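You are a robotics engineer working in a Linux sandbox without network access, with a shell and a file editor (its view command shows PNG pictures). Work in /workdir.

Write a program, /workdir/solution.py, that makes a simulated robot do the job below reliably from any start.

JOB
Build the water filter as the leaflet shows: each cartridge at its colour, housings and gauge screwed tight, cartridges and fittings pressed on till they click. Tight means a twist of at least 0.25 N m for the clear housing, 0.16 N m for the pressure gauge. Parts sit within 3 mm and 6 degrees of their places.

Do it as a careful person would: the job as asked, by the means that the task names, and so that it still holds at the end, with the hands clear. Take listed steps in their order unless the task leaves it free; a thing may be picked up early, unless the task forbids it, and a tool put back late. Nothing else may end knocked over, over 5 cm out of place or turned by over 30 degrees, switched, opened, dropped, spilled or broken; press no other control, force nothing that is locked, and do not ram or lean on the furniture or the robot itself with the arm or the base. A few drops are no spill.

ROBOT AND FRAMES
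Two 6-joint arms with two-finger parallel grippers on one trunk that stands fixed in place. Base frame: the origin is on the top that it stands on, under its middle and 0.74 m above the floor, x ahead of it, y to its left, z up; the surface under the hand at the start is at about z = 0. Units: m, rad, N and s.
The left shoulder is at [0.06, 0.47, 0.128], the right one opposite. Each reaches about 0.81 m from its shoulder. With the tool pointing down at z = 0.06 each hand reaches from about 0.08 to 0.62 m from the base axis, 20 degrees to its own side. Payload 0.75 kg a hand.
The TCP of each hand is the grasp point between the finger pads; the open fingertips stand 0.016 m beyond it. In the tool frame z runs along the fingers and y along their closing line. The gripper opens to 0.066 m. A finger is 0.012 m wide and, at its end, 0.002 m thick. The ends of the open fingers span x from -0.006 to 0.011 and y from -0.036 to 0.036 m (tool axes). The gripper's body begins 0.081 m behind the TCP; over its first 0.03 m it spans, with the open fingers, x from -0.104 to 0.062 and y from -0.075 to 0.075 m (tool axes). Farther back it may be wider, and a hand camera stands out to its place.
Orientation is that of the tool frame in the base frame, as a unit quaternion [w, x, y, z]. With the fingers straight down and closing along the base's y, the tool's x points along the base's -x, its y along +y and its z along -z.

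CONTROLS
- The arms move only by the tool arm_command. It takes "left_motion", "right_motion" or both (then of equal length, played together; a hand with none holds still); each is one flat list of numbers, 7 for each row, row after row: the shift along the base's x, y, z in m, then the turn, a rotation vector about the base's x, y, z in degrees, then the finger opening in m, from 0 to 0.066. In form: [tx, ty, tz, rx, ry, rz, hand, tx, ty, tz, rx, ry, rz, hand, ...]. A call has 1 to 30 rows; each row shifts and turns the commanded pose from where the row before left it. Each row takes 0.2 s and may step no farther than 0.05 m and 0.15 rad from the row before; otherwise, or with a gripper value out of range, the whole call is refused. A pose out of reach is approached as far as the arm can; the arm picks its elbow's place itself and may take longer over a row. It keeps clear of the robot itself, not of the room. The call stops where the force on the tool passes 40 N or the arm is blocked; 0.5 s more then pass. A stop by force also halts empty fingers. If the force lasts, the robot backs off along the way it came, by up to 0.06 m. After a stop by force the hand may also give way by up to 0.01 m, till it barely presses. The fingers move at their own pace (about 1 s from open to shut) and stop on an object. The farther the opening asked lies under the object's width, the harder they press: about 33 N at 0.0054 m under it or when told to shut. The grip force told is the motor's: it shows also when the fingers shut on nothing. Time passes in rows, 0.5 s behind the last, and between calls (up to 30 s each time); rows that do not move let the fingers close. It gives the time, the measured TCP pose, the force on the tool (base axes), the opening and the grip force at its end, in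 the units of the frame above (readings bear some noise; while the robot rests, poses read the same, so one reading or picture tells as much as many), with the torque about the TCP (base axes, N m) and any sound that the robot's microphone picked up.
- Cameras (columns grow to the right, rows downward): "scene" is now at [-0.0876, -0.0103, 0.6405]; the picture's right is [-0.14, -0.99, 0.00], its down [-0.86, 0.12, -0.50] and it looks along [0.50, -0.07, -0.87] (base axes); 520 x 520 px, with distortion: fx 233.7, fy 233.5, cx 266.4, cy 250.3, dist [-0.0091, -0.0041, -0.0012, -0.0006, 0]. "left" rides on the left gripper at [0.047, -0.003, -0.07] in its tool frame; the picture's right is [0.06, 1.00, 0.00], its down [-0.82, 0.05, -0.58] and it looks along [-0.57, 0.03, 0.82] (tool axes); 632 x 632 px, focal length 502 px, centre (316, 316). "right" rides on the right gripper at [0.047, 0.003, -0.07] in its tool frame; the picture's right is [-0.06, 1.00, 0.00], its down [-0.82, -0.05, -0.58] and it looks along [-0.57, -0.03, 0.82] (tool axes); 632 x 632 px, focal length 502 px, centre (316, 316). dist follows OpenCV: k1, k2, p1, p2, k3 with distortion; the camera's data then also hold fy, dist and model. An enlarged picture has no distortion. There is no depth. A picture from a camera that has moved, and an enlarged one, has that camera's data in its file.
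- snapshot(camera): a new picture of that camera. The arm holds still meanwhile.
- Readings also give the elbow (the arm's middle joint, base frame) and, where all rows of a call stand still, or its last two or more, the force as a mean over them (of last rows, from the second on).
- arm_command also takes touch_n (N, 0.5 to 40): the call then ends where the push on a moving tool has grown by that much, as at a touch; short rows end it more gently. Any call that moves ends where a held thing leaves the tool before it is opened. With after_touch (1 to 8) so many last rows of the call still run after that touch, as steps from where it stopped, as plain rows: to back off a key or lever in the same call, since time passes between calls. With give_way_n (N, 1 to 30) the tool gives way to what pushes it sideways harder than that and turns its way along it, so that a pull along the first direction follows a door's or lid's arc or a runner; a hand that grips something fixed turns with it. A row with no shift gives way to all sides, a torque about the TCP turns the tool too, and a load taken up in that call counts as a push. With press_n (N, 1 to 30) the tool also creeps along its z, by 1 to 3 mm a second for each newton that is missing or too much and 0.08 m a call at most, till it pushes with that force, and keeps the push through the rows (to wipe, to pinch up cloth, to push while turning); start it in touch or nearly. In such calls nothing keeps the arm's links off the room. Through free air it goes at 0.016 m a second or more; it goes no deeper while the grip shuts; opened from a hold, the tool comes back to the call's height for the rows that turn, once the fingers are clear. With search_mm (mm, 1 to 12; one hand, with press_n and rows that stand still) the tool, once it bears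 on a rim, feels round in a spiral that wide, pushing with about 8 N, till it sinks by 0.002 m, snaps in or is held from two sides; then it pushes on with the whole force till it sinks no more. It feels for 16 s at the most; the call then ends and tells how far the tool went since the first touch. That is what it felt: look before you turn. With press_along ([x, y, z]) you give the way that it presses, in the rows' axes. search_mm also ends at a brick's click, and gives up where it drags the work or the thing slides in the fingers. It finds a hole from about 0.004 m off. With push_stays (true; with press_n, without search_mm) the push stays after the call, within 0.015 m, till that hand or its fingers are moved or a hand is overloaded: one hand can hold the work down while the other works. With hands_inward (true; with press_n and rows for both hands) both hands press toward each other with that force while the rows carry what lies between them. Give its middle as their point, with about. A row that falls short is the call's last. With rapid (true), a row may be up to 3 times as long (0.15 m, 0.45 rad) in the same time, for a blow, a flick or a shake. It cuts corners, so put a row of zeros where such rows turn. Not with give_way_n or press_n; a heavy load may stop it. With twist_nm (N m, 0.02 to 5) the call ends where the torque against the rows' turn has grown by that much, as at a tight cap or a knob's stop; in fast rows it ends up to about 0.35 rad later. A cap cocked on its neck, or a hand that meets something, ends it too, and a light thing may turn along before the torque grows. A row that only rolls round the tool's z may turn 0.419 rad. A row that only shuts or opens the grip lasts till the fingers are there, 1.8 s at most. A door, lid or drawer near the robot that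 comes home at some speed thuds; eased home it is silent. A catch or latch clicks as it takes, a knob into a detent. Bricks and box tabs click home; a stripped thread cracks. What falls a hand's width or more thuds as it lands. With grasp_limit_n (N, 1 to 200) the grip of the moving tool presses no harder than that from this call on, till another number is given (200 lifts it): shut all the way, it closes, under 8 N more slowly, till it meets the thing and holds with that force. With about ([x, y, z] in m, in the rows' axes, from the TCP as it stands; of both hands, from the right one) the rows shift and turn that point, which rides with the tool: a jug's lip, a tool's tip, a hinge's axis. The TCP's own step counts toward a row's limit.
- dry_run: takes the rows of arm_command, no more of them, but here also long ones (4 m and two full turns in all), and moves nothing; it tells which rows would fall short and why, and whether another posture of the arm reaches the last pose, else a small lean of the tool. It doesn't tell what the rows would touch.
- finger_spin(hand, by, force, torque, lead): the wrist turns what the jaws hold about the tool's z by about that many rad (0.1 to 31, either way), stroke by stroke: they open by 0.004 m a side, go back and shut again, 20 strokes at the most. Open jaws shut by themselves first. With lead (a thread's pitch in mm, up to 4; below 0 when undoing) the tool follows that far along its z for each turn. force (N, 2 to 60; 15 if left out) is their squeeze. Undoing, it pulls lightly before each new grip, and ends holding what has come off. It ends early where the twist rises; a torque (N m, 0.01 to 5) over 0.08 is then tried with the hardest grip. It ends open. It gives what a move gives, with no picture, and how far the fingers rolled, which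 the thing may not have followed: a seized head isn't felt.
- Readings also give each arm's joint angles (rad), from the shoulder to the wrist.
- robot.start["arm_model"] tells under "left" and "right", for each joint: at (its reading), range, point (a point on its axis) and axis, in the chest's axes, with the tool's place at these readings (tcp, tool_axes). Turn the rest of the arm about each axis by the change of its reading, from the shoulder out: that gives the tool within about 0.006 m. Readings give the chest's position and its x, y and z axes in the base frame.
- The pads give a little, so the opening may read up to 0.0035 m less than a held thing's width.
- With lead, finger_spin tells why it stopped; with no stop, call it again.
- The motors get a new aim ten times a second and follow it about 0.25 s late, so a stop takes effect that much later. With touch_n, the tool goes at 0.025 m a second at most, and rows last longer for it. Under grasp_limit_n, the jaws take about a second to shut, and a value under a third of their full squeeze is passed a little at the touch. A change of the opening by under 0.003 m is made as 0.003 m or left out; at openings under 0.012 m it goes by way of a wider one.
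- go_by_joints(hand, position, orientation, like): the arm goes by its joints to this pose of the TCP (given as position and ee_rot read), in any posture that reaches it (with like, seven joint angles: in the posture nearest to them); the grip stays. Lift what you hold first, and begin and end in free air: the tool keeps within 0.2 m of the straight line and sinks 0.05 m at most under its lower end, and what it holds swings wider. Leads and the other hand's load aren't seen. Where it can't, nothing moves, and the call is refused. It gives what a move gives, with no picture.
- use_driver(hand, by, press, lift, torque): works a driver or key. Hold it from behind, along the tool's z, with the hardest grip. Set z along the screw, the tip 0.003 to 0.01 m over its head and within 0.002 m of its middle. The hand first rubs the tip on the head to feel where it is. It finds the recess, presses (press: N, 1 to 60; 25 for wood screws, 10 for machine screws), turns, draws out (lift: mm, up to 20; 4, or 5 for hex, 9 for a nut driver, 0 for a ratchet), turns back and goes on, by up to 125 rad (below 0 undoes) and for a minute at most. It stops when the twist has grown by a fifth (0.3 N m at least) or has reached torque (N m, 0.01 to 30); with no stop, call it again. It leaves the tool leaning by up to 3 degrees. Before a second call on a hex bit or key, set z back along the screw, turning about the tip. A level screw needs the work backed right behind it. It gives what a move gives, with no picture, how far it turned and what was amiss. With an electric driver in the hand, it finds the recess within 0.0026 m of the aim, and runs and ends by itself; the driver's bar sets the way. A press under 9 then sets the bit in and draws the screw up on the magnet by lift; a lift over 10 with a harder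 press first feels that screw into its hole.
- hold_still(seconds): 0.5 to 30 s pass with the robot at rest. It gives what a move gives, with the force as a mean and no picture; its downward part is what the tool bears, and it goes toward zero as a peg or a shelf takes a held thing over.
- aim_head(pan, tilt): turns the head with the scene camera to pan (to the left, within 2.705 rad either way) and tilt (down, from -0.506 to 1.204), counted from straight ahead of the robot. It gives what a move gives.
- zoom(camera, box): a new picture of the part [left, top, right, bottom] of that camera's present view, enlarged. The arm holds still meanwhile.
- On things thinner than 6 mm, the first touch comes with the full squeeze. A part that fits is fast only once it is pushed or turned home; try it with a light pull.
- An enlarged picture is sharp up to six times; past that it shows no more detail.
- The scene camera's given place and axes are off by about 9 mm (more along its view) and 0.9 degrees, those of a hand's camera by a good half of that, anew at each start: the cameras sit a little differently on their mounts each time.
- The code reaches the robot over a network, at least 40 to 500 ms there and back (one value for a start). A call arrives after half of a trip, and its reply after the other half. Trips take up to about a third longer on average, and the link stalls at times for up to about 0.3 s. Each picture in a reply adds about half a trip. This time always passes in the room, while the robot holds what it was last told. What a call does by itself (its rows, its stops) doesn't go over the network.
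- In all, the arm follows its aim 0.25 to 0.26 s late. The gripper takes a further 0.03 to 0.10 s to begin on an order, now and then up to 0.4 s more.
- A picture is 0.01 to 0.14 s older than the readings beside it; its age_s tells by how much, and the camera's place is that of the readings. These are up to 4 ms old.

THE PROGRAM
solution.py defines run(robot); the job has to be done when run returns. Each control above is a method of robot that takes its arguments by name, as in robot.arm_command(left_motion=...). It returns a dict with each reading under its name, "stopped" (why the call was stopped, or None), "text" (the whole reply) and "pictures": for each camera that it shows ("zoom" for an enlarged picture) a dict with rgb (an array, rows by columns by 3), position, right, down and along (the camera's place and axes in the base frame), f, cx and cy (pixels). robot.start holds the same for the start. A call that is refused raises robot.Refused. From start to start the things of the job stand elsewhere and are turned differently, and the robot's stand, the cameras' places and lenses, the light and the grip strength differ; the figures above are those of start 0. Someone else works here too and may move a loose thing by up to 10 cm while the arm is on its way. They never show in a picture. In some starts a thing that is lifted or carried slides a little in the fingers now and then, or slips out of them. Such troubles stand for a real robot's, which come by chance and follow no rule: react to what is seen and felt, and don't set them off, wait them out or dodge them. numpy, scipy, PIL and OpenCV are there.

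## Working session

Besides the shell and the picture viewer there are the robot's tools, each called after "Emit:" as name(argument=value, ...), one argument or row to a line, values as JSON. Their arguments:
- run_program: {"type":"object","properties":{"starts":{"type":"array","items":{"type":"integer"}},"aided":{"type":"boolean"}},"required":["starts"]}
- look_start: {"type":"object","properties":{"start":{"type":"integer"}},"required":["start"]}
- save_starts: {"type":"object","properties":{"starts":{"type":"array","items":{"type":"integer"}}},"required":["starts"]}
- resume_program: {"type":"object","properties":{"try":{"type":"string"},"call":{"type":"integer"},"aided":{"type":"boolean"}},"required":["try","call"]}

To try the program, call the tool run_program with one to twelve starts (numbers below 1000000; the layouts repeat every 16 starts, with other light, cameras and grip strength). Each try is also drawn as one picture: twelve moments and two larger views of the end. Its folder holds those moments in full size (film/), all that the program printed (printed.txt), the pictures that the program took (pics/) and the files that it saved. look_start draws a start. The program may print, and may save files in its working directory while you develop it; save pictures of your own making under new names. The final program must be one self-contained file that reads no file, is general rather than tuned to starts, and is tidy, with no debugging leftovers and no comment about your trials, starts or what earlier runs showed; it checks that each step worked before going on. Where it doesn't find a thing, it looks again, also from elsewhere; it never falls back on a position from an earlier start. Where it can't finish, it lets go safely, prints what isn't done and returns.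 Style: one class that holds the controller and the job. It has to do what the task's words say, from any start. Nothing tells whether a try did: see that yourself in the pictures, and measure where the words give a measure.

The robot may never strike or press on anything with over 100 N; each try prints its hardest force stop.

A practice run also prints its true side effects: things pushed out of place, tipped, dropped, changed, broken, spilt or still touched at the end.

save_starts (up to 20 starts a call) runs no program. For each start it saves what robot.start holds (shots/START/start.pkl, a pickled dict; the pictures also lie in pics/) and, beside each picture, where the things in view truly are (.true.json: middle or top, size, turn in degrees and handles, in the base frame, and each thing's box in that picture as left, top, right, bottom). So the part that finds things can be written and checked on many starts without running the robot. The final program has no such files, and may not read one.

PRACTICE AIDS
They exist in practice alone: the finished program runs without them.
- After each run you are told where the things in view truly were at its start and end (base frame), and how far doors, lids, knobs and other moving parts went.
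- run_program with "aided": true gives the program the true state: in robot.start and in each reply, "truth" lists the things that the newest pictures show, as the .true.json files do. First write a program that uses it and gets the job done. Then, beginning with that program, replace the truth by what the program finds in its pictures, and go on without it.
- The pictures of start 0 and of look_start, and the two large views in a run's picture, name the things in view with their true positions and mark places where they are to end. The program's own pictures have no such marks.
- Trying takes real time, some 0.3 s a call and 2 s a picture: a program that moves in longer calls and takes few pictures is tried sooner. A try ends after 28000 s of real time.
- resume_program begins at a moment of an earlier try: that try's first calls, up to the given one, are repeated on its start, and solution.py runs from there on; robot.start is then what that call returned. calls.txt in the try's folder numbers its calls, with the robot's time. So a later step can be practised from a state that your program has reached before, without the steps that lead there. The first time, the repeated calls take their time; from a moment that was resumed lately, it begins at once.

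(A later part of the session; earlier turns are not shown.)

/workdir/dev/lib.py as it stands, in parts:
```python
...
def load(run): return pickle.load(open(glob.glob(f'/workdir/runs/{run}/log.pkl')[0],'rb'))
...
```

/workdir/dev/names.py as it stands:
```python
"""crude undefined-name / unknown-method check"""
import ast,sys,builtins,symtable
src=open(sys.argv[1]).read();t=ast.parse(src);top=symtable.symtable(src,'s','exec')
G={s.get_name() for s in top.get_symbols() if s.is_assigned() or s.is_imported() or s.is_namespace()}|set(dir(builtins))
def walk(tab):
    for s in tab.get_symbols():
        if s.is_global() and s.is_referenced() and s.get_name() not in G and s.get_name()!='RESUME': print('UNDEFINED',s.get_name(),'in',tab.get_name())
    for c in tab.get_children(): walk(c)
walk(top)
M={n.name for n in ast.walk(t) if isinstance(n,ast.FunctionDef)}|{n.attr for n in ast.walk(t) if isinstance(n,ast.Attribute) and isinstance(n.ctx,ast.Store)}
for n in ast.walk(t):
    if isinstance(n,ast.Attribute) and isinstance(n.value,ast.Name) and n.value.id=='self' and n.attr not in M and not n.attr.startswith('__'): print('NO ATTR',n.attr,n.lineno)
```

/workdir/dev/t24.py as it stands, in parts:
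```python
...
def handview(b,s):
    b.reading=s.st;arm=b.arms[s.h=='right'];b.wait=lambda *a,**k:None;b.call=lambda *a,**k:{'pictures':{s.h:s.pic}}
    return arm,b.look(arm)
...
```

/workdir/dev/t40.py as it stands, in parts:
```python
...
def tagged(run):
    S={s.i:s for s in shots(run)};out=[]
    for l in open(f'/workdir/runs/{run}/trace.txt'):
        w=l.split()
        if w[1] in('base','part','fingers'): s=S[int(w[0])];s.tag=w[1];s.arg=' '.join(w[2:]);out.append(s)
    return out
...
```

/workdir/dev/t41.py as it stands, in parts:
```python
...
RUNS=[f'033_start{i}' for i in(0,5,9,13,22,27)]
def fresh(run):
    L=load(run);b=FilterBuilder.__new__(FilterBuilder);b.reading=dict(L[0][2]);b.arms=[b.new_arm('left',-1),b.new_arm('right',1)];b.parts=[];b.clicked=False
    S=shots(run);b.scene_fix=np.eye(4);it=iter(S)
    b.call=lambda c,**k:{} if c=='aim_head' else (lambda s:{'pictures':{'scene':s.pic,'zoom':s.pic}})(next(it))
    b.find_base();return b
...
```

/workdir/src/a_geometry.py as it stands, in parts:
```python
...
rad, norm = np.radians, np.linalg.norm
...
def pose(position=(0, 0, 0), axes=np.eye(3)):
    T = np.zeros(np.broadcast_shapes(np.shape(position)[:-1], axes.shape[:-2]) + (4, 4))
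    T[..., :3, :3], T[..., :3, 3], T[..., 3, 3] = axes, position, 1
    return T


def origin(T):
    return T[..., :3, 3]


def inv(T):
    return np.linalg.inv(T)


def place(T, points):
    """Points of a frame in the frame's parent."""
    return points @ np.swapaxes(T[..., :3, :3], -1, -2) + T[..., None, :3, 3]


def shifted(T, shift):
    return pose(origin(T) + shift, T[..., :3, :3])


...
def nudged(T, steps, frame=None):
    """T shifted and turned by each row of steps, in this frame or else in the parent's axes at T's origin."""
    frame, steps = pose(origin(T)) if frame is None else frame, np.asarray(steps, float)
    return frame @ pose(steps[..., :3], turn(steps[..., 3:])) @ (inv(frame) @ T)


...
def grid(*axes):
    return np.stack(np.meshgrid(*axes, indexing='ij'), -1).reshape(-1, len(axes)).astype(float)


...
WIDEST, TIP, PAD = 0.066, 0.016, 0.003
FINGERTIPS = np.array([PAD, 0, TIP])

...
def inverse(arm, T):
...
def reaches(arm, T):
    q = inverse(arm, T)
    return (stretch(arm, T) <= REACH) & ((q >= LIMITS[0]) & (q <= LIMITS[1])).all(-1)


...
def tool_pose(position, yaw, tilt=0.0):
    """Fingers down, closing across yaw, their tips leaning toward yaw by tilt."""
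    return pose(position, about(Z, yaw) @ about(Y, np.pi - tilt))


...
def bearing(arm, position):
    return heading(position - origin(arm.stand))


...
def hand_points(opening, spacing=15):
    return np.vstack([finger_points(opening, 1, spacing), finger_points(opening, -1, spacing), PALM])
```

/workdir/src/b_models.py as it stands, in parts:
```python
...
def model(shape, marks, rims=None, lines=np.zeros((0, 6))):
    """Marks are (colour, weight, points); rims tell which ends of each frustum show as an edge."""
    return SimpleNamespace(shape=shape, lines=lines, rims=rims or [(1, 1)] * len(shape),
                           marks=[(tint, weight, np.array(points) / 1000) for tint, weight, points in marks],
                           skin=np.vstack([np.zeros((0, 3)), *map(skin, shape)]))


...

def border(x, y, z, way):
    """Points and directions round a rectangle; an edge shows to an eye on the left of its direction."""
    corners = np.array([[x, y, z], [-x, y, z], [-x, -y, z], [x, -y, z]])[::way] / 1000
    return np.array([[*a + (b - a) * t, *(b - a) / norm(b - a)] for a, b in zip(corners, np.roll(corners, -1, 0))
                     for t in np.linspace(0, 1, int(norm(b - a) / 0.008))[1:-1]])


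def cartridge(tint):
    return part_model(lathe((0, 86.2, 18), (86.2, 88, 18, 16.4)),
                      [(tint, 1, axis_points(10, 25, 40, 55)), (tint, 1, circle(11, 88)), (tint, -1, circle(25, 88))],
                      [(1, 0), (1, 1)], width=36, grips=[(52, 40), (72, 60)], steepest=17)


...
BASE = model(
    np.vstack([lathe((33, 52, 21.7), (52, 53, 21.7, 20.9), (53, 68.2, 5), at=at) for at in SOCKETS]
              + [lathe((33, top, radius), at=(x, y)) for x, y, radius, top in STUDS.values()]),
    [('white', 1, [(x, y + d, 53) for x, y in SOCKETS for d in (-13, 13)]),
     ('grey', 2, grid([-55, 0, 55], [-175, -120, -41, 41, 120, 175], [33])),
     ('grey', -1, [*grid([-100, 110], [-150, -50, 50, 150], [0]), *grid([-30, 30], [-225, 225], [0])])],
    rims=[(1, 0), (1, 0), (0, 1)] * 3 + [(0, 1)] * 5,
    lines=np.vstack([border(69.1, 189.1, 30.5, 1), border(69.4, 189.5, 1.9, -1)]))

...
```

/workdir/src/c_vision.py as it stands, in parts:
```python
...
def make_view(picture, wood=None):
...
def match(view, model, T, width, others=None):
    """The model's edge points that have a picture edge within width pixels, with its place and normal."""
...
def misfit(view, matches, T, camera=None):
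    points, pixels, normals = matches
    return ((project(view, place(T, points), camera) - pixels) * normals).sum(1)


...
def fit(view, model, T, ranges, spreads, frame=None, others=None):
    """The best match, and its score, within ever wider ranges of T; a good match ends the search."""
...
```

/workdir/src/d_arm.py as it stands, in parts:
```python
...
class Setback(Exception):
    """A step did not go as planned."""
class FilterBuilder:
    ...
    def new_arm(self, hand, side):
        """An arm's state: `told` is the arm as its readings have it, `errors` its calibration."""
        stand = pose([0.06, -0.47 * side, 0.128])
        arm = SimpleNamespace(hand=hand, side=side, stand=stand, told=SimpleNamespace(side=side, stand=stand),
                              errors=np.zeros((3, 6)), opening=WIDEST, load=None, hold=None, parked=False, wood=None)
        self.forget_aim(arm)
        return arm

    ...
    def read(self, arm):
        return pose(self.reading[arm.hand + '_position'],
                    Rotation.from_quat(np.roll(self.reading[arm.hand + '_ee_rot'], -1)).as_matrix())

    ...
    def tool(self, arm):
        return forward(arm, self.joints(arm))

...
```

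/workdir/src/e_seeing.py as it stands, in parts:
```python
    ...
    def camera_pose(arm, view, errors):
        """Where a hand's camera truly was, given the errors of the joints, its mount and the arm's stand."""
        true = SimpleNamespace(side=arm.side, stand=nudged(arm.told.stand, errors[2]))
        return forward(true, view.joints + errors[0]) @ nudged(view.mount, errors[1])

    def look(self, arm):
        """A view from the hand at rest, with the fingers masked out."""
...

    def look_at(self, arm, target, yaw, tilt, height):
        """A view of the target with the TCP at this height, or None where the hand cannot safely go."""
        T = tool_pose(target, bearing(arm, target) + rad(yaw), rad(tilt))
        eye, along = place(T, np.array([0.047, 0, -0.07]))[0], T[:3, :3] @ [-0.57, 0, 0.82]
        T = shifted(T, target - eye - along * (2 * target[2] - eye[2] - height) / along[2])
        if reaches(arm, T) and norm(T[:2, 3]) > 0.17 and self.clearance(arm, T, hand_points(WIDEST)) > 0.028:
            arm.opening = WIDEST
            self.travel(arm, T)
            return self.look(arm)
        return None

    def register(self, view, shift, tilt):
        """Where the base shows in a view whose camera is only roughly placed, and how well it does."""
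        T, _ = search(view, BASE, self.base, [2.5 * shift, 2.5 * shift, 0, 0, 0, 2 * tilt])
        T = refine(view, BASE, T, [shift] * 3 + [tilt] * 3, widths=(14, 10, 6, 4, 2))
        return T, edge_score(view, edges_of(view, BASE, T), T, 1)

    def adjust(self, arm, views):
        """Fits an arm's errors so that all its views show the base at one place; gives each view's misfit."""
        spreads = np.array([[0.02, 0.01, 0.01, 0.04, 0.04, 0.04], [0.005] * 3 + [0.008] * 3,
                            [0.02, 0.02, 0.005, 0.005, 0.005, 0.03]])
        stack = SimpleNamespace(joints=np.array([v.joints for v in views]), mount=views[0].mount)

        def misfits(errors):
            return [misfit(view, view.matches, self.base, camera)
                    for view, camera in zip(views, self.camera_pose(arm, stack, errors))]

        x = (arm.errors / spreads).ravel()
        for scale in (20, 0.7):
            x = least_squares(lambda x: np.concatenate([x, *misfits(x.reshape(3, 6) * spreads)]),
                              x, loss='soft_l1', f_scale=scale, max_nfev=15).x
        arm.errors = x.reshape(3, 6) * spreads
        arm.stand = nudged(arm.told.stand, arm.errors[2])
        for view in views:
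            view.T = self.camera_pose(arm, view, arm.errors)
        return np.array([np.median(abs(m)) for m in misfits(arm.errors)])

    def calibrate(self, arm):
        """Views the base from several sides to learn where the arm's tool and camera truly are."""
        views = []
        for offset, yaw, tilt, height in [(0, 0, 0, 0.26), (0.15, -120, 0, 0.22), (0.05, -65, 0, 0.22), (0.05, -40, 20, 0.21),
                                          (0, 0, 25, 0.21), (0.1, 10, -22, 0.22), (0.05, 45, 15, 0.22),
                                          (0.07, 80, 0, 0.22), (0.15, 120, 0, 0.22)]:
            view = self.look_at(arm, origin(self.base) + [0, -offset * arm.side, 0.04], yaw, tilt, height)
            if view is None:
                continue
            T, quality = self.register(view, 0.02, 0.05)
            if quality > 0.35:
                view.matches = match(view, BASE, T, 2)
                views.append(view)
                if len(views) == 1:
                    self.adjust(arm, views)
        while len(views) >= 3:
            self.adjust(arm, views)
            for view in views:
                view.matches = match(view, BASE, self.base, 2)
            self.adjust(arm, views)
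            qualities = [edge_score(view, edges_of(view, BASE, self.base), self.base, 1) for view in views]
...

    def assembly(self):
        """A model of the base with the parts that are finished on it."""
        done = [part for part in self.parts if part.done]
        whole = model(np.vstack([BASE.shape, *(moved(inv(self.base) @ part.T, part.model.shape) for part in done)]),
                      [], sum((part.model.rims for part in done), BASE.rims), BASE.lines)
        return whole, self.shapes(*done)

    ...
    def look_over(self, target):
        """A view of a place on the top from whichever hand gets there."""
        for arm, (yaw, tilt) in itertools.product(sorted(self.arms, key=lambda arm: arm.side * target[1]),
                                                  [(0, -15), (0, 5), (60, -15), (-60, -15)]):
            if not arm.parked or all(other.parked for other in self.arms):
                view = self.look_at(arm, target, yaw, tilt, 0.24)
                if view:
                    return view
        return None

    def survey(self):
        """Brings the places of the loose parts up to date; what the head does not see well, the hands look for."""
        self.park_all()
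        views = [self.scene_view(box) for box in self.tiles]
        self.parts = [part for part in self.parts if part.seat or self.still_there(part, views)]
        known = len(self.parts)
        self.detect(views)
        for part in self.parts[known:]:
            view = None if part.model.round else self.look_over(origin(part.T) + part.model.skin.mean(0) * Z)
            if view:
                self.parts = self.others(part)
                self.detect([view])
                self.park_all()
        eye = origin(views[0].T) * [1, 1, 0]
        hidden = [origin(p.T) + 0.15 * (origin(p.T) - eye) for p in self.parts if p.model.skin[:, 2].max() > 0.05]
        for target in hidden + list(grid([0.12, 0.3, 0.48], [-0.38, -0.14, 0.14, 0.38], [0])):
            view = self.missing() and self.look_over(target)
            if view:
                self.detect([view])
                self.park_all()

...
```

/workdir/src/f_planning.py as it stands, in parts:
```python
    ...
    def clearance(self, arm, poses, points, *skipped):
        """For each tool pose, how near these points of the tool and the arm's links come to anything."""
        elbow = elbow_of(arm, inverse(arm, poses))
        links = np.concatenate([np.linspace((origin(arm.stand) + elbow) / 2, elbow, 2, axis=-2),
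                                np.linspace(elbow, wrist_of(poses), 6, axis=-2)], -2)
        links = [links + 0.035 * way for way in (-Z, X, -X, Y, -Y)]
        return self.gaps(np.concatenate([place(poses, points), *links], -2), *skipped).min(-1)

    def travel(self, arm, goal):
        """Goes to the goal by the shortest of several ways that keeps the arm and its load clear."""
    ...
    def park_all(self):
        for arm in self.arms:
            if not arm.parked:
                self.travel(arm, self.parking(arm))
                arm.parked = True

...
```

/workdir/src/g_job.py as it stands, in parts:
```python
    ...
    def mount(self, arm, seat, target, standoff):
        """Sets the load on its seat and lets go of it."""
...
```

```bash
cd /workdir && python - <<'E'
def sub(f,a,b):
    s=open(f).read(); assert s.count(a)==1,(f,a,s.count(a)); open(f,'w').write(s.replace(a,b))
def between(f,a,b,new):
    s=open(f).read(); i=s.index(a); j=s.index(b,i); open(f,'w').write(s[:i]+new+s[j:])
M='src/b_models.py'
sub(M,"skin=np.vstack([np.zeros((0, 3)), *map(skin, shape)]))","skin=np.vstack([lines[:, :3], *map(skin, shape)]))")
between(M,"def border(","def cartridge(",'''def edge_line(corners, spacing):
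    """Points and directions along a line of corners; such an edge shows to an eye on the left of its direction."""
    corners = np.array(corners) / 1000
    return np.array([[*a + (b - a) * t, *(b - a) / norm(b - a)] for a, b in zip(corners, corners[1:])
                     for t in np.linspace(0, 1, int(1000 * norm(b - a) / spacing))[1:-1]])


def border(x, y, z):
    return [(x, y, z), (-x, y, z), (-x, -y, z), (x, -y, z), (x, y, z)]


''')
sub(M,"lines=np.vstack([border(69.1, 189.1, 30.5, 1), border(69.4, 189.5, 1.9, -1)]))",
"""lines=np.vstack([edge_line(border(69.1, 189.1, 30.5), 8), edge_line(border(69.4, 189.5, 1.9)[::-1], 8)]))

# The open fingers in the tool frame, by the edges that they show to the hand's camera.
FINGER = np.array([(13.63, 47.39, -12), (8.56, 33.1, 16.26), (-1.64, 32.93, 15.84), (-15.01, 36.68, -20)])
FINGERS = model(np.zeros((0, 9)), [('black', 1, grid([0, 5], [-35, 35], [0, 10])), ('black', -1, grid([0, 5], [-29, 29], [8, 14]))],
                lines=np.vstack([edge_line(FINGER[::way] * [1, side, 1], 1.8) for side in (-1, 1) for way in (-1, 1)]))""")
S='src/e_seeing.py'
between(S,"    def look_at(","    def register(",'''    def viewpoints(self, arm, targets, yaws, tilts, heights):
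        """The safe tool poses, at these heights, from which the hand's camera looks at one of the targets."""
        index, yaw, tilt, height = grid(range(len(targets)), rad(yaws), rad(tilts), heights).T
        target = np.array(targets)[index.astype(int)]
        T = tool_pose(target, bearing(arm, target) + yaw, tilt)
        eye, along = place(T, CAMERA)[:, 0], T[:, :3, :3] @ CAMERA_AXIS
        T = shifted(T, target - eye - along * ((2 * target[:, 2] - eye[:, 2] - height) / along[:, 2])[:, None])
        T = T[reaches(arm, T) & (norm(T[:, :2, 3], axis=1) > 0.17)]
        return T[self.clearance(arm, T, hand_points(WIDEST)) > 0.028]

    def look_from(self, arm, T):
        arm.opening = WIDEST
        self.travel(arm, T)
        return self.look(arm)

''')
between(S,"    def adjust(","    def assembly(",'''    def adjust(self, arm, views):
        """Fits an arm's errors so that its views show the fingers, and the base, where they are."""
        spreads = np.array([[0.02, 0.01, 0.01, 0.04, 0.04, 0.04], [0.005] * 3 + [0.008] * 3,
                            [0.02, 0.02, 0.005, 0.005, 0.005, 0.03]])
        stack = SimpleNamespace(joints=np.array([view.joints for view in views]), mount=views[0].mount)

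        def misfits(x):
            errors = x.reshape(3, 6) * spreads
            return np.concatenate([x, misfit(views[0], arm.fingers, np.eye(4), stack.mount @ nudged(np.eye(4), errors[1])),
                                   *(misfit(view, view.matches, self.base, camera)
                                     for view, camera in zip(views, self.camera_pose(arm, stack, errors)))])

        x = (arm.errors / spreads).ravel()
        for scale in (20, 0.7):
            x = least_squares(misfits, x, loss='soft_l1', f_scale=scale, max_nfev=15).x
        arm.errors = x.reshape(3, 6) * spreads
        arm.stand = nudged(arm.told.stand, arm.errors[2])

    def find_fingers(self, arm, view):
        """Notes where the fingers' edges show, which tells how the camera sits on the hand."""
        view = SimpleNamespace(**{**vars(view), 'open': np.ones_like(view.open)})
        T, quality = fit(view, FINGERS, self.tool(arm), [[0.016] * 3 + [0] * 3], [0.003] * 3 + [0.008] * 3)
        if quality > arm.finger_quality:
            arm.fingers, arm.finger_quality = match(view, FINGERS, T, 2), quality

    def calibrate(self, arm):
        """Views the base from very different postures to learn where the arm's tool and camera truly are."""
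        targets = origin(self.base) + 0.04 * Z - arm.side * np.outer([0, 0.07, 0.14], Y)
        poses = self.viewpoints(arm, targets, [0, 30, -30, 60, -60, 90, -90, 120, -120], [0, 15, -20], [0.26, 0.22, 0.18])
        postures, picked = inverse(arm, poses) * [3, 3, 3, 1.5, 1.5, 0.7], [0]
        while len(picked) < 12:
            picked.append(norm(postures[:, None] - postures[picked], axis=2).min(1).argmax())
        views, good = [], []

        def take_in(view, T, quality):
            if quality > 0.5:
                view.matches = match(view, BASE, T, 2)
                good.append(view)

        for i in [0, *sorted(picked[1:], key=lambda i: abs(postures[i, 5]))]:
            views.append(view := self.look_from(arm, poses[i]))
            if len(views) < 4:
                self.find_fingers(arm, view)
            take_in(view, *self.register(view, 0.02, 0.05))
            if good:
                self.adjust(arm, good)
        for _ in range(2):
            good.clear()
            for view in views:
                view.T = self.camera_pose(arm, view, arm.errors)
                take_in(view, *fit(view, BASE, self.base, [[0.004, 0.004, 0, 0, 0, 0]], [0.002] * 3 + [0.005] * 3))
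            if len(good) < 7 or arm.finger_quality < 0.5:
                raise Setback(f'the {arm.hand} camera does not see the base and the fingers well enough')
            self.adjust(arm, good)

''')
sub(S,"view.joints + errors[0]) @ nudged(view.mount, errors[1])","view.joints + errors[0]) @ view.mount @ nudged(np.eye(4), errors[1])")
between(S,"        for arm, (yaw, tilt) in itertools.product(sorted(self.arms","    def survey(",'''        self.park_all()
        for arm in sorted(self.arms, key=lambda arm: arm.side * target[1]):
            for T in self.viewpoints(arm, [target], [0, 60, -60], [-15, 5], [0.24])[:1]:
                return self.look_from(arm, T)
        return None

''')
sub('src/a_geometry.py',"FINGERTIPS = np.array([PAD, 0, TIP])","FINGERTIPS, CAMERA, CAMERA_AXIS = np.array([[PAD, 0, TIP], [0.047, 0, -0.07], [-0.57, 0, 0.82]])")
sub('src/d_arm.py',"parked=False, wood=None)","parked=False, wood=None,\n                              fingers=None, finger_quality=-np.inf)")
E
cd dev; cat > t45.py <<'E'
from t41 import *
C=pickle.load(open('cal.pkl','rb'));P,EM=pickle.load(open('fing.pkl','rb'))
import lib
for run in RUNS[int(sys.argv[1])::2]:
    b=fresh(run);T=tagged(run)
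    for arm in b.arms:
        S=[s for s in T if s.h==arm.hand and s.tag=='base'];S=[S[0]]+sorted(S[1:12+1],key=lambda s:abs(inverse(arm,s.read)[5]));it=iter(S)
        b.leaflet=pose([1,0,0]);b.look_from=lambda arm,T:handview(b,next(it))[1]
        Q=[];reg=b.register
        def r(*a): x=reg(*a);Q.append('%.2f'%x[1]);return x
        b.register=r;t=time.time();b.calibrate(arm);b.register=reg
        m=S[0];mount=inv(m.read)@make_view(m.pic).T;d=mount@nudged(np.eye(4),arm.errors[1]);e=nudged(mount,EM[run,arm.hand])
        print(run,arm.hand,'fq%.2f'%arm.finger_quality,' '.join(Q),np.degrees(arm.errors[0]).round(1),(1e3*(origin(d)-origin(e))).round(1),'%.0fs'%(time.time()-t))
E
export OMP_NUM_THREADS=1 OPENBLAS_NUM_THREADS=1; python t45.py 0 > /tmp/a.txt 2>&1 & python t45.py 1; wait; cat /tmp/a.txt
```

```text
033_start5 left fq0.84 0.77 0.81 0.73 0.65 0.66 0.71 0.62 0.64 0.69 0.86 0.66 0.84 [ 0.4 -0.3  0.1 -3.4  0.8 -4.7] [ 0.3 -1.2 -0.6] 11s
033_start5 right fq0.95 0.75 0.62 0.77 0.63 0.62 0.69 0.76 0.62 0.55 0.82 0.82 0.66 [-0.1 -0.3 -0.3 -0.   2.9 -1.1] [-0.1 -0.6 -0.3] 11s
033_start13 left fq0.92 0.79 0.73 0.66 0.72 0.69 0.69 0.77 0.74 0.66 0.62 0.67 0.64 [-0.2  0.3 -0.3  2.8 -1.7 -0.2] [ 0.1 -0.8 -0. ] 11s
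033_start13 right fq0.88 0.75 0.79 0.66 0.72 0.64 0.61 0.70 0.78 0.70 0.55 0.83 0.87 [-0.1  0.2  0.9  1.7 -3.2 -3.4] [0.  0.2 1.1] 13s
033_start27 left fq0.94 0.81 0.78 0.69 0.86 0.81 0.69 0.82 0.80 0.65 0.73 0.70 0.63 [ 0.4  0.1 -0.5 -2.9  1.6 -2.1] [-0.1  0.1  0.4] 14s
033_start27 right fq0.81 0.71 0.80 0.69 0.60 0.66 0.70 0.65 0.59 0.72 0.58 0.85 0.83 [ 0.  -0.6  0.1 -1.6 -0.1 -4.1] [-0.   0.4  0.3] 12s
033_start0 left fq0.84 0.78 0.81 0.74 0.61 0.69 0.66 0.63 0.71 0.65 0.77 0.61 0.87 [ 0.1  0.2 -0.2 -1.1  2.  -1. ] [-0.3  0.4 -0.6] 11s
033_start0 right fq0.80 0.77 0.66 0.61 0.86 0.67 0.68 0.65 0.59 0.73 0.63 0.78 0.81 [-0.3  0.   0.3  3.6  1.4  0.1] [ 0.9 -3.6  0.3] 11s
033_start9 left fq0.69 0.79 0.74 0.64 0.87 0.86 0.70 0.79 0.81 0.63 0.70 0.63 0.63 [-0.5  1.  -0.4  6.3  0.1  0.3] [-0.5 -0.8 -1.1] 11s
033_start9 right fq0.71 0.78 0.87 0.65 0.60 0.68 0.56 0.61 0.62 0.75 0.61 0.89 0.84 [ 0.2 -0.4  0.2 -2.3  0.2  1.8] [-0.   0.5  1. ] 11s
033_start22 left fq0.94 0.74 0.62 0.78 0.64 0.62 0.77 0.81 0.66 0.56 0.59 0.87 0.67 [-0.1 -0.5  0.5 -0.7 -2.6 -2.7] [0.4 0.1 0.4] 13s
033_start22 right fq0.78 0.68 0.66 0.60 0.70 0.63 0.61 0.56 0.64 0.59 0.70 0.76 0.77 [ 0.2 -0.2  0.3 -0.9 -1.5 -2. ] [0.1 0.4 0.1] 12s
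```

```bash
cd /workdir; wc -l src/*; cat dev/mk.sh; cat src/a_geometry.py src/b_models.py
```

```text
  228 src/a_geometry.py
  141 src/b_models.py
  248 src/c_vision.py
  119 src/d_arm.py
  282 src/e_seeing.py
  157 src/f_planning.py
  238 src/g_job.py
 1413 total
#!/bin/bash
# mk.sh [extra python lines] [experiment file] -> dev solution with harness
cd /workdir; (cat src/*.py; echo; echo "$1"; cat dev/harness.py; [ -n "$2" ] && cat "$2") > solution.py; mkdir -p /tmp/chk; cd /tmp/chk; python /workdir/solution.py && python /workdir/dev/names.py /workdir/solution.py && wc -l /workdir/solution.py
"""Builds the three-stage water filter with both arms.

The head camera finds the base and the parts, and each arm calibrates itself against the base with its hand
camera. Every part is then looked at closely, gripped, looked at again in the fingers, mounted and checked.
"""
import itertools
from types import SimpleNamespace

import cv2
import numpy as np
from scipy.ndimage import map_coordinates, maximum_filter
from scipy.optimize import least_squares
from scipy.spatial.transform import Rotation

rad, norm = np.radians, np.linalg.norm
X, Y, Z = np.eye(3)


# ---------------------------------------------------------------- geometry (poses are 4 x 4, or stacks of them)

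def turn(vector):
    return Rotation.from_rotvec(np.reshape(vector, (-1, 3))).as_matrix().reshape(np.shape(vector) + (3,))


def about(axis, angle):
    return turn(np.multiply.outer(angle, axis))


def pose(position=(0, 0, 0), axes=np.eye(3)):
    T = np.zeros(np.broadcast_shapes(np.shape(position)[:-1], axes.shape[:-2]) + (4, 4))
    T[..., :3, :3], T[..., :3, 3], T[..., 3, 3] = axes, position, 1
    return T


def origin(T):
    return T[..., :3, 3]


def inv(T):
    return np.linalg.inv(T)


def place(T, points):
    """Points of a frame in the frame's parent."""
    return points @ np.swapaxes(T[..., :3, :3], -1, -2) + T[..., None, :3, 3]


def shifted(T, shift):
    return pose(origin(T) + shift, T[..., :3, :3])


def spun(T, angle):
    return T @ pose(axes=about(Z, angle))


def nudged(T, steps, frame=None):
    """T shifted and turned by each row of steps, in this frame or else in the parent's axes at T's origin."""
    frame, steps = pose(origin(T)) if frame is None else frame, np.asarray(steps, float)
    return frame @ pose(steps[..., :3], turn(steps[..., 3:])) @ (inv(frame) @ T)


def heading(vector):
    return np.arctan2(vector[..., 1], vector[..., 0])


def lean(T):
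    return np.arccos(np.clip(T[..., 2, 2], -1, 1))


def ramp(value, low, high):
    return np.clip((value - low) / (high - low), 0, 1)


def circle(radius, z=0.0, count=8):
    a = np.arange(count) * 2 * np.pi / count
    return np.c_[radius * np.cos(a), radius * np.sin(a), np.full(count, z)]


def grid(*axes):
    return np.stack(np.meshgrid(*axes, indexing='ij'), -1).reshape(-1, len(axes)).astype(float)


# A shape is an array of cone frustums, one a row: end a, end b, radius at a, radius at b, bore.

def lathe(*sections, at=(0, 0), bore=0):
    """Upright frustums from (z0, z1, r0[, r1]) in mm."""
    return np.array([[*at, s[0], *at, s[1], s[2], s[-1], bore] for s in sections]) / 1000


def pipe(points, radius):
    """Cylinders along a line of points in mm."""
    return np.array([[*a, *b, radius, radius, 0] for a, b in zip(points, points[1:])]) / 1000


def moved(T, shape):
    return np.c_[place(T, shape[:, :3]), place(T, shape[:, 3:6]), shape[:, 6:]]


def skin(frustum):
    """Points on the side of a frustum."""
    a, b, (ra, rb, _) = frustum.reshape(3, 3)
    out = circle(1, count=int(np.clip(600 * ra, 6, 16))) @ np.linalg.svd([b - a])[2][[1, 2, 0]]
    return np.linspace(a + ra * out, b + rb * out, 2 + int(norm(b - a) / 0.025)).reshape(-1, 3)


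def gap_to_shape(points, shape):
    """Signed distance from each point to the shape."""
    length = norm(shape[:, 3:6] - shape[:, :3], axis=1)
    d = points[..., None, :] - shape[:, :3]
    along = np.einsum('...ij,ij->...i', d, shape[:, 3:6] - shape[:, :3]) / length
    off = np.sqrt(np.maximum(np.einsum('...i,...i', d, d) - along ** 2, 0))
    side = off - shape[:, 6] - (shape[:, 7] - shape[:, 6]) * np.clip(along / length, 0, 1)
    side = np.maximum(side, np.where(shape[:, 8] > 0, shape[:, 8] - off, -1))
    end = np.maximum(-along, along - length)
    return (np.hypot(np.maximum(side, 0), np.maximum(end, 0)) + np.minimum(np.maximum(side, end), 0)).min(-1)


def gap_to_box(points, T, half):
    """Signed distance from each point to a box that stands on the frame T."""
    d = abs(place(inv(T), points) - half * Z) - half
    return norm(np.maximum(d, 0), axis=-1) + np.minimum(d.max(-1), 0)


# ---------------------------------------------------------------- the arms

UPPER_ARM, CRANK, FOREARM, WRIST = np.hypot(0.06, 0.3), np.arctan2(0.06, 0.3), 0.3, 0.1997
REACH = 0.599
LIMITS = rad([[-150, -95, 5, -110, 12, -166], [150, 66, 165, 110, 121, 166]])
PLAY = rad([0.11, 0.66, 0.25, 0.1, 0.12, 0.09])
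WIDEST, TIP, PAD = 0.066, 0.016, 0.003
FINGERTIPS, CAMERA, CAMERA_AXIS = np.array([[PAD, 0, TIP], [0.047, 0, -0.07], [-0.57, 0, 0.82]])


def elbow_of(arm, q):
    R = arm.stand[:3, :3] @ about(Z, arm.side * q[..., 0]) @ about(Y, q[..., 1] + CRANK)
    return origin(arm.stand) + UPPER_ARM * R[..., 2]


def forward(arm, q):
    forearm = arm.stand[:3, :3] @ about(Z, arm.side * q[..., 0]) @ about(Y, q[..., 1] + q[..., 2])
    R = forearm @ about(Z, arm.side * q[..., 3]) @ about(Y, q[..., 4]) @ about(Z, arm.side * q[..., 5])
    return pose(elbow_of(arm, q) + FOREARM * forearm[..., 2] + WRIST * R[..., 2], R)


def wrist_of(T):
    return origin(T) - WRIST * T[..., :3, 2]


def inverse(arm, T):
    T = inv(arm.stand) @ T
    w = wrist_of(T)
    bend = np.arccos(np.clip(((w * w).sum(-1) - UPPER_ARM ** 2 - FOREARM ** 2) / (2 * UPPER_ARM * FOREARM), -1, 0.9995))
    rise = (np.arctan2(norm(w[..., :2], axis=-1), w[..., 2])
            - np.arctan2(FOREARM * np.sin(bend), UPPER_ARM + FOREARM * np.cos(bend)))
    M = np.swapaxes(about(Z, heading(w)) @ about(Y, rise + bend), -1, -2) @ T[..., :3, :3]
    return np.stack([arm.side * heading(w), rise - CRANK, bend + CRANK, arm.side * heading(M[..., 2]),
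                     lean(M), arm.side * np.arctan2(M[..., 2, 1], -M[..., 2, 0])], -1)


def stretch(arm, T):
    return norm(wrist_of(T) - origin(arm.stand), axis=-1)


def reaches(arm, T):
    q = inverse(arm, T)
    return (stretch(arm, T) <= REACH) & ((q >= LIMITS[0]) & (q <= LIMITS[1])).all(-1)


def drawn_in(arm, T):
    """The tool pose moved level toward the shoulder as far as the reach demands."""
    w = wrist_of(T) - origin(arm.stand)
    room = np.sqrt(max((REACH - 0.001) ** 2 - w[2] ** 2, 0.01))
    return shifted(T, w * [1, 1, 0] * min(room / norm(w[:2]) - 1, 0))


def joint_path(arm, q, goals, step):
    """Joint angles from q on, along straight lines of the TCP through the goals."""
    path = np.array([q])
    for goal in goals:
        q, end = path[-1], inverse(arm, goal)
        start = origin(forward(arm, q))
        count = int(np.ceil(max(norm(origin(goal) - start) / step, abs(end - q).max() / min(6 * step, 0.13), 1e-3)))
        axes = forward(arm, np.linspace(q, end, count + 1))[:, :3, :3]
        path = np.vstack([path, inverse(arm, pose(np.linspace(start, origin(goal), count + 1), axes))[1:]])
    return path


def rows_through(aims, step):
    """Rows of shifts and turns through these poses, no longer than about step, that slow down at the end."""
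    legs = np.c_[np.diff(origin(aims), axis=0), Rotation.from_matrix(aims[1:, :3, :3] @ inv(aims[:-1, :3, :3])).as_rotvec()]
    counts = np.maximum(norm(legs[:, :3], axis=1) / (1.2 * step), norm(legs[:, 3:], axis=1) / min(7 * step, 0.148))
    counts = np.ceil(counts + 1e-9).astype(int)
    rows = np.repeat(legs * [1, 1, 1, *np.degrees([1, 1, 1])] / counts[:, None], counts, 0)
    while norm(rows[-1, :3]) > 0.1 * step + 0.0005:
        rows = np.vstack([rows[:-1], np.outer([0.6, 0.4], rows[-1])])
    return rows


def tool_pose(position, yaw, tilt=0.0):
    """Fingers down, closing across yaw, their tips leaning toward yaw by tilt."""
    return pose(position, about(Z, yaw) @ about(Y, np.pi - tilt))


def backed(T, distance):
    return shifted(T, -np.asarray(distance)[..., None] * T[..., :3, 2])


def bearing(arm, position):
    return heading(position - origin(arm.stand))


def finger_points(opening, side, spacing=15):
    """Points on one finger, in the tool frame."""
    back = np.linspace(-16, 75, 1 + int(91 / spacing))
    width = np.interp(back, [-16, 0, 20, 45, 55], [7, 12, 18, 26, 20])
    faces = zip(np.interp(back, [0, 55], [0, 6]), np.interp(back, [-16, 0, 20, 40, 55], [3, 9, 19, 27, 30]))
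    return np.array([[x * w + 2.5 * (b < 10), side * (500 * opening + y), -b] for b, w, face in zip(back, width, faces)
                     for x in np.linspace(-1, 1, int(45 / spacing)) for y in face]) / 1000


PALM = np.vstack([grid([-22, 0, 22], np.linspace(-76, 76, 9), [-75]), grid([-22, 22], [-76, -38, 38, 76], [-100]),
                  grid([-35, 35], [-20, 0, 20], [-75]), grid([40, 62], [-12, 12], [-70, -95]),
                  grid([-110, -85, -60], [-30, 0, 30], [-95, -140]),
                  circle(35, -130), circle(35, -170), circle(35, -210)]) / 1000


def hand_points(opening, spacing=15):
    return np.vstack([finger_points(opening, 1, spacing), finger_points(opening, -1, spacing), PALM])


# ---------------------------------------------------------------- the parts (mm; z up from each one's foot)

YAWS = rad(np.arange(0, 360, 15))
TILTS = rad([0, 8, -8, 16, -16, 24, -24, 32, -32, 45, -45])


def model(shape, marks, rims=None, lines=np.zeros((0, 6))):
    """Marks are (colour, weight, points); rims tell which ends of each frustum show as an edge."""
    return SimpleNamespace(shape=shape, lines=lines, rims=rims or [(1, 1)] * len(shape),
                           marks=[(tint, weight, np.array(points) / 1000) for tint, weight, points in marks],
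                           skin=np.vstack([lines[:, :3], *map(skin, shape)]))


def part_model(shape, marks, rims, width, grips, steepest, wall=0):
    """A part and its grasps, by grip and yaw. A grip is (height of the pads, height of the fingertips' lowest corner);
    width is what the fingers close on, at the wall's radius if they pinch one; steepest is their tilt in mounting."""
    part = model(shape, marks, rims)
    part.round = not shape[:, [0, 1, 3, 4]].any()
    part.width, part.opening, part.steepest = width / 1000, min((width + (14 if wall else 24)) / 1000, WIDEST), rad(steepest)
    ranks, pads, tips, walls, part.tilts = np.array(
        [(rank, *grip, side, tilt) for rank, grip in enumerate(np.array(grips) / 1000)
         for side in sorted({wall / 1000, -wall / 1000}) for tilt in TILTS]).T
    depth = (pads - tips - 0.007 * abs(np.sin(part.tilts))) / np.cos(part.tilts)
    pinch = np.c_[0 * pads, walls, pads]
    held = backed(tool_pose(pinch, 0, part.tilts), TIP - np.clip(depth, 0.001, 0.02)) @ pose(-PAD * X)
    part.grasps = spun(np.eye(4), YAWS) @ held[:, None]
    top = -(place(inv(held), part.skin)[..., 2]).min(1)
    part.standoffs = np.maximum(top + TIP + 0.022, 0.05)
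    shut, wide = hand_points(part.width, 9), hand_points(part.opening, 9)
    probes = np.vstack([shut[shut[:, 2] < -0.004], *[wide - back * Z for back in (0.0, 0.015, 0.03, 0.045)]])
    probes = place(part.grasps[:, :1] if part.round else part.grasps, probes)
    brushing = 0 if part.round else 3 * ramp(gap_to_shape(probes, shape[shape[:, 3] > 0]).min(-1), 0.005, 0)
    tilts = np.degrees(part.tilts)[:, None]
    part.costs = np.where(gap_to_shape(probes, shape).min(-1) > 0.0005,
                          (tilts / 16) ** 2 + 0.1 * (tilts < 0) + 0.5 * ranks[:, None] + brushing, np.inf)
    return part


def axis_points(*heights):
    return [(0, 0, z) for z in heights]


def edge_line(corners, spacing):
    """Points and directions along a line of corners; such an edge shows to an eye on the left of its direction."""
    corners = np.array(corners) / 1000
    return np.array([[*a + (b - a) * t, *(b - a) / norm(b - a)] for a, b in zip(corners, corners[1:])
                     for t in np.linspace(0, 1, int(1000 * norm(b - a) / spacing))[1:-1]])


def border(x, y, z):
    return [(x, y, z), (-x, y, z), (-x, -y, z), (x, -y, z), (x, y, z)]


def cartridge(tint):
    return part_model(lathe((0, 86.2, 18), (86.2, 88, 18, 16.4)),
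                      [(tint, 1, axis_points(10, 25, 40, 55)), (tint, 1, circle(11, 88)), (tint, -1, circle(25, 88))],
                      [(1, 0), (1, 1)], width=36, grips=[(52, 40), (72, 60)], steepest=17)


NECK = [(x, 0, z) for x, z in [(0, 34.4), (0, 110), (2.5, 120), (7.5, 127.5), (15.5, 133), (25, 136), (36, 136.8),
                               (47, 135), (56.5, 128.5), (62, 118.5), (63, 108), (63, 98)]]
PARTS = {
    'housing': part_model(
        lathe((0, 18.5, 27.5), (18.5, 110, 26.4), (110, 124.5, 27.5), (124.5, 128, 27.5, 24)),
        [('white', 1, circle(20, 128)), ('white', -1, circle(45, 128))],
        [(1, 1), (0, 0), (1, 0), (1, 0)], width=54, grips=[(116, 104), (92, 80)], steepest=25),
    'green cartridge': cartridge('green'),
    'black cartridge': cartridge('black'),
    'ring': part_model(
        lathe((0, 6, 28.45), bore=22.05), [('red', 1, circle(25.5, 4, 16)), ('red', -1, circle(10, 4))],
        [(1, 1)], width=6.2, grips=[(3, 0.8)], steepest=33, wall=25.3),
    'knob': part_model(
        lathe((0, 13, 11.5), (13, 24.5, 16.9), (24.5, 27, 16.9, 15)),
        [('blue', 1, circle(11, 27)), ('blue', -1, circle(26, 22))],
        [(1, 0), (1, 0), (1, 1)], width=33, grips=[(19, 10)], steepest=25),
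    'wheel': part_model(
        lathe((0, 11.7, 15), (11.7, 13, 15, 13.9)), [('yellow', 1, circle(7, 13)), ('yellow', -1, circle(23, 10))],
        [(1, 0), (1, 1)], width=30, grips=[(8, 3)], steepest=17),
    'gauge': part_model(
        lathe((0, 14, 10.5), (14, 32, 20), (32, 34, 20, 17.3)), [('white', 1, circle(10, 34)), ('white', -1, circle(23, 34))],
        [(1, 0), (1, 0), (1, 1)], width=40, grips=[(24, 14)], steepest=9),
    'white cartridge': cartridge('white'),
    'elbow': part_model(
        np.vstack([lathe((0, 15, 12.5), (15, 31.7, 10.6), (31.7, 35.8, 10.6, 6.5)),
                   pipe([(5, 0, 25), (23.8, 0, 25)], 8.6), pipe([(23.8, 0, 25), (27.8, 0, 25)], 6.8)]),
        [('grey', 1, circle(6, 34)), ('grey', 0.5, axis_points(8, 20)), ('grey', -1, circle(38, 20))],
        [(1, 1), (0, 0), (1, 1), (0, 1), (0, 1)], width=25, grips=[(11, 4)], steepest=17),
    'spout': part_model(
        np.vstack([lathe((0, 28.7, 16), (28.7, 34.4, 16, 11)), pipe(NECK, 4)]),
        [('grey', 1, circle(9, 34)), ('grey', -1, circle(26, 30))],
        [(1, 0), (1, 1)] + [(0, 0)] * 10 + [(0, 1)], width=8, grips=[(88, 72), (60, 48)], steepest=9),
}

PLATE = np.array([0.07, 0.19, 0.0165])
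SOCKETS = [(20, 82), (20, 0), (20, -82)]
STUDS = {'gauge': (-38, 152, 4.1, 44.8), 'elbow': (35, 158, 4.7, 45.5), 'wheel': (-46, 0, 3, 39.3),
         'knob': (-38, -152, 3.9, 45.5), 'spout': (35, -158, 5.8, 45.7)}
BASE = model(
    np.vstack([lathe((33, 52, 21.7), (52, 53, 21.7, 20.9), (53, 68.2, 5), at=at) for at in SOCKETS]
              + [lathe((33, top, radius), at=(x, y)) for x, y, radius, top in STUDS.values()]),
    [('white', 1, [(x, y + d, 53) for x, y in SOCKETS for d in (-13, 13)]),
     ('grey', 2, grid([-55, 0, 55], [-175, -120, -41, 41, 120, 175], [33])),
     ('grey', -1, [*grid([-100, 110], [-150, -50, 50, 150], [0]), *grid([-30, 30], [-225, 225], [0])])],
    rims=[(1, 0), (1, 0), (0, 1)] * 3 + [(0, 1)] * 5,
    lines=np.vstack([edge_line(border(69.1, 189.1, 30.5), 8), edge_line(border(69.4, 189.5, 1.9)[::-1], 8)]))

# The open fingers in the tool frame, by the edges that they show to the hand's camera.
FINGER = np.array([(13.63, 47.39, -12), (8.56, 33.1, 16.26), (-1.64, 32.93, 15.84), (-15.01, 36.68, -20)])
FINGERS = model(np.zeros((0, 9)), [('black', 1, grid([0, 5], [-35, 35], [0, 10])), ('black', -1, grid([0, 5], [-29, 29], [8, 14]))],
                lines=np.vstack([edge_line(FINGER[::way] * [1, side, 1], 1.8) for side in (-1, 1) for way in (-1, 1)]))

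# The leaflet, from the right end of its lower edge, leans back against the window sill.
LEAFLET_WIDTH, LEAFLET_SLOPE, SILL = 0.42, 0.72, 0.17
LEAFLET = model(np.zeros((0, 9)), [('grey', 2, grid([4, 12], np.arange(15, 380, 20), [4])),
                                   ('wood', 2, grid([-5, -12], np.arange(15, 380, 20), [0])),
                                   ('grey', 1, grid(np.arange(20, 160, 20), [6, 14], [0])),
                                   ('wood', 1, grid(np.arange(20, 160, 20), [-6, -14], [0]))])


def seat(kind, at, home, entry, yaw=0):
    """A place on the base: the height of the part's foot when it is home, and when it first meets its guide."""
    return SimpleNamespace(kind=kind, T=spun(pose(np.array([*at[:2], home]) / 1000), rad(yaw)), entry=(entry - home) / 1000)


STEPS = ([seat(kind, STUDS[kind], 33, STUDS[kind][3]) for kind in ('gauge', 'knob', 'wheel')]
         + [seat('elbow', STUDS['elbow'], 33, STUDS['elbow'][3], yaw=90)]
         + [seat('ring', at, 33, 53) for at in SOCKETS]
         + [seat(colour + ' cartridge', at, 53, 68.2) for colour, at in zip(('white', 'black', 'green'), SOCKETS)]
         + [seat('housing', SOCKETS[i], 39, 141) for i in (1, 0, 2)]
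         + [seat('spout', STUDS['spout'], 33, STUDS['spout'][3], yaw=-90)])
THREADS = {'gauge': SimpleNamespace(lead=1.5, torque=0.2, travel=0.0045, tips=[0.014]),
           'housing': SimpleNamespace(lead=2, torque=0.31, travel=0.008, tips=[0.104, 0.09, 0.078, 0.066])}

MAST = np.vstack([lathe((0, 75, 52)), pipe([(0, 0, 60), (-30, 0, 260), (-80, 0, 600)], 42)])
TURRET = lathe((-128, -108, 110), (-108, 45, 70))
REST_HEIGHT, CHAMFER = 0.012, 0.001
HOVER = 0.016
RELAY_COST = 3
PUSH = 25
```

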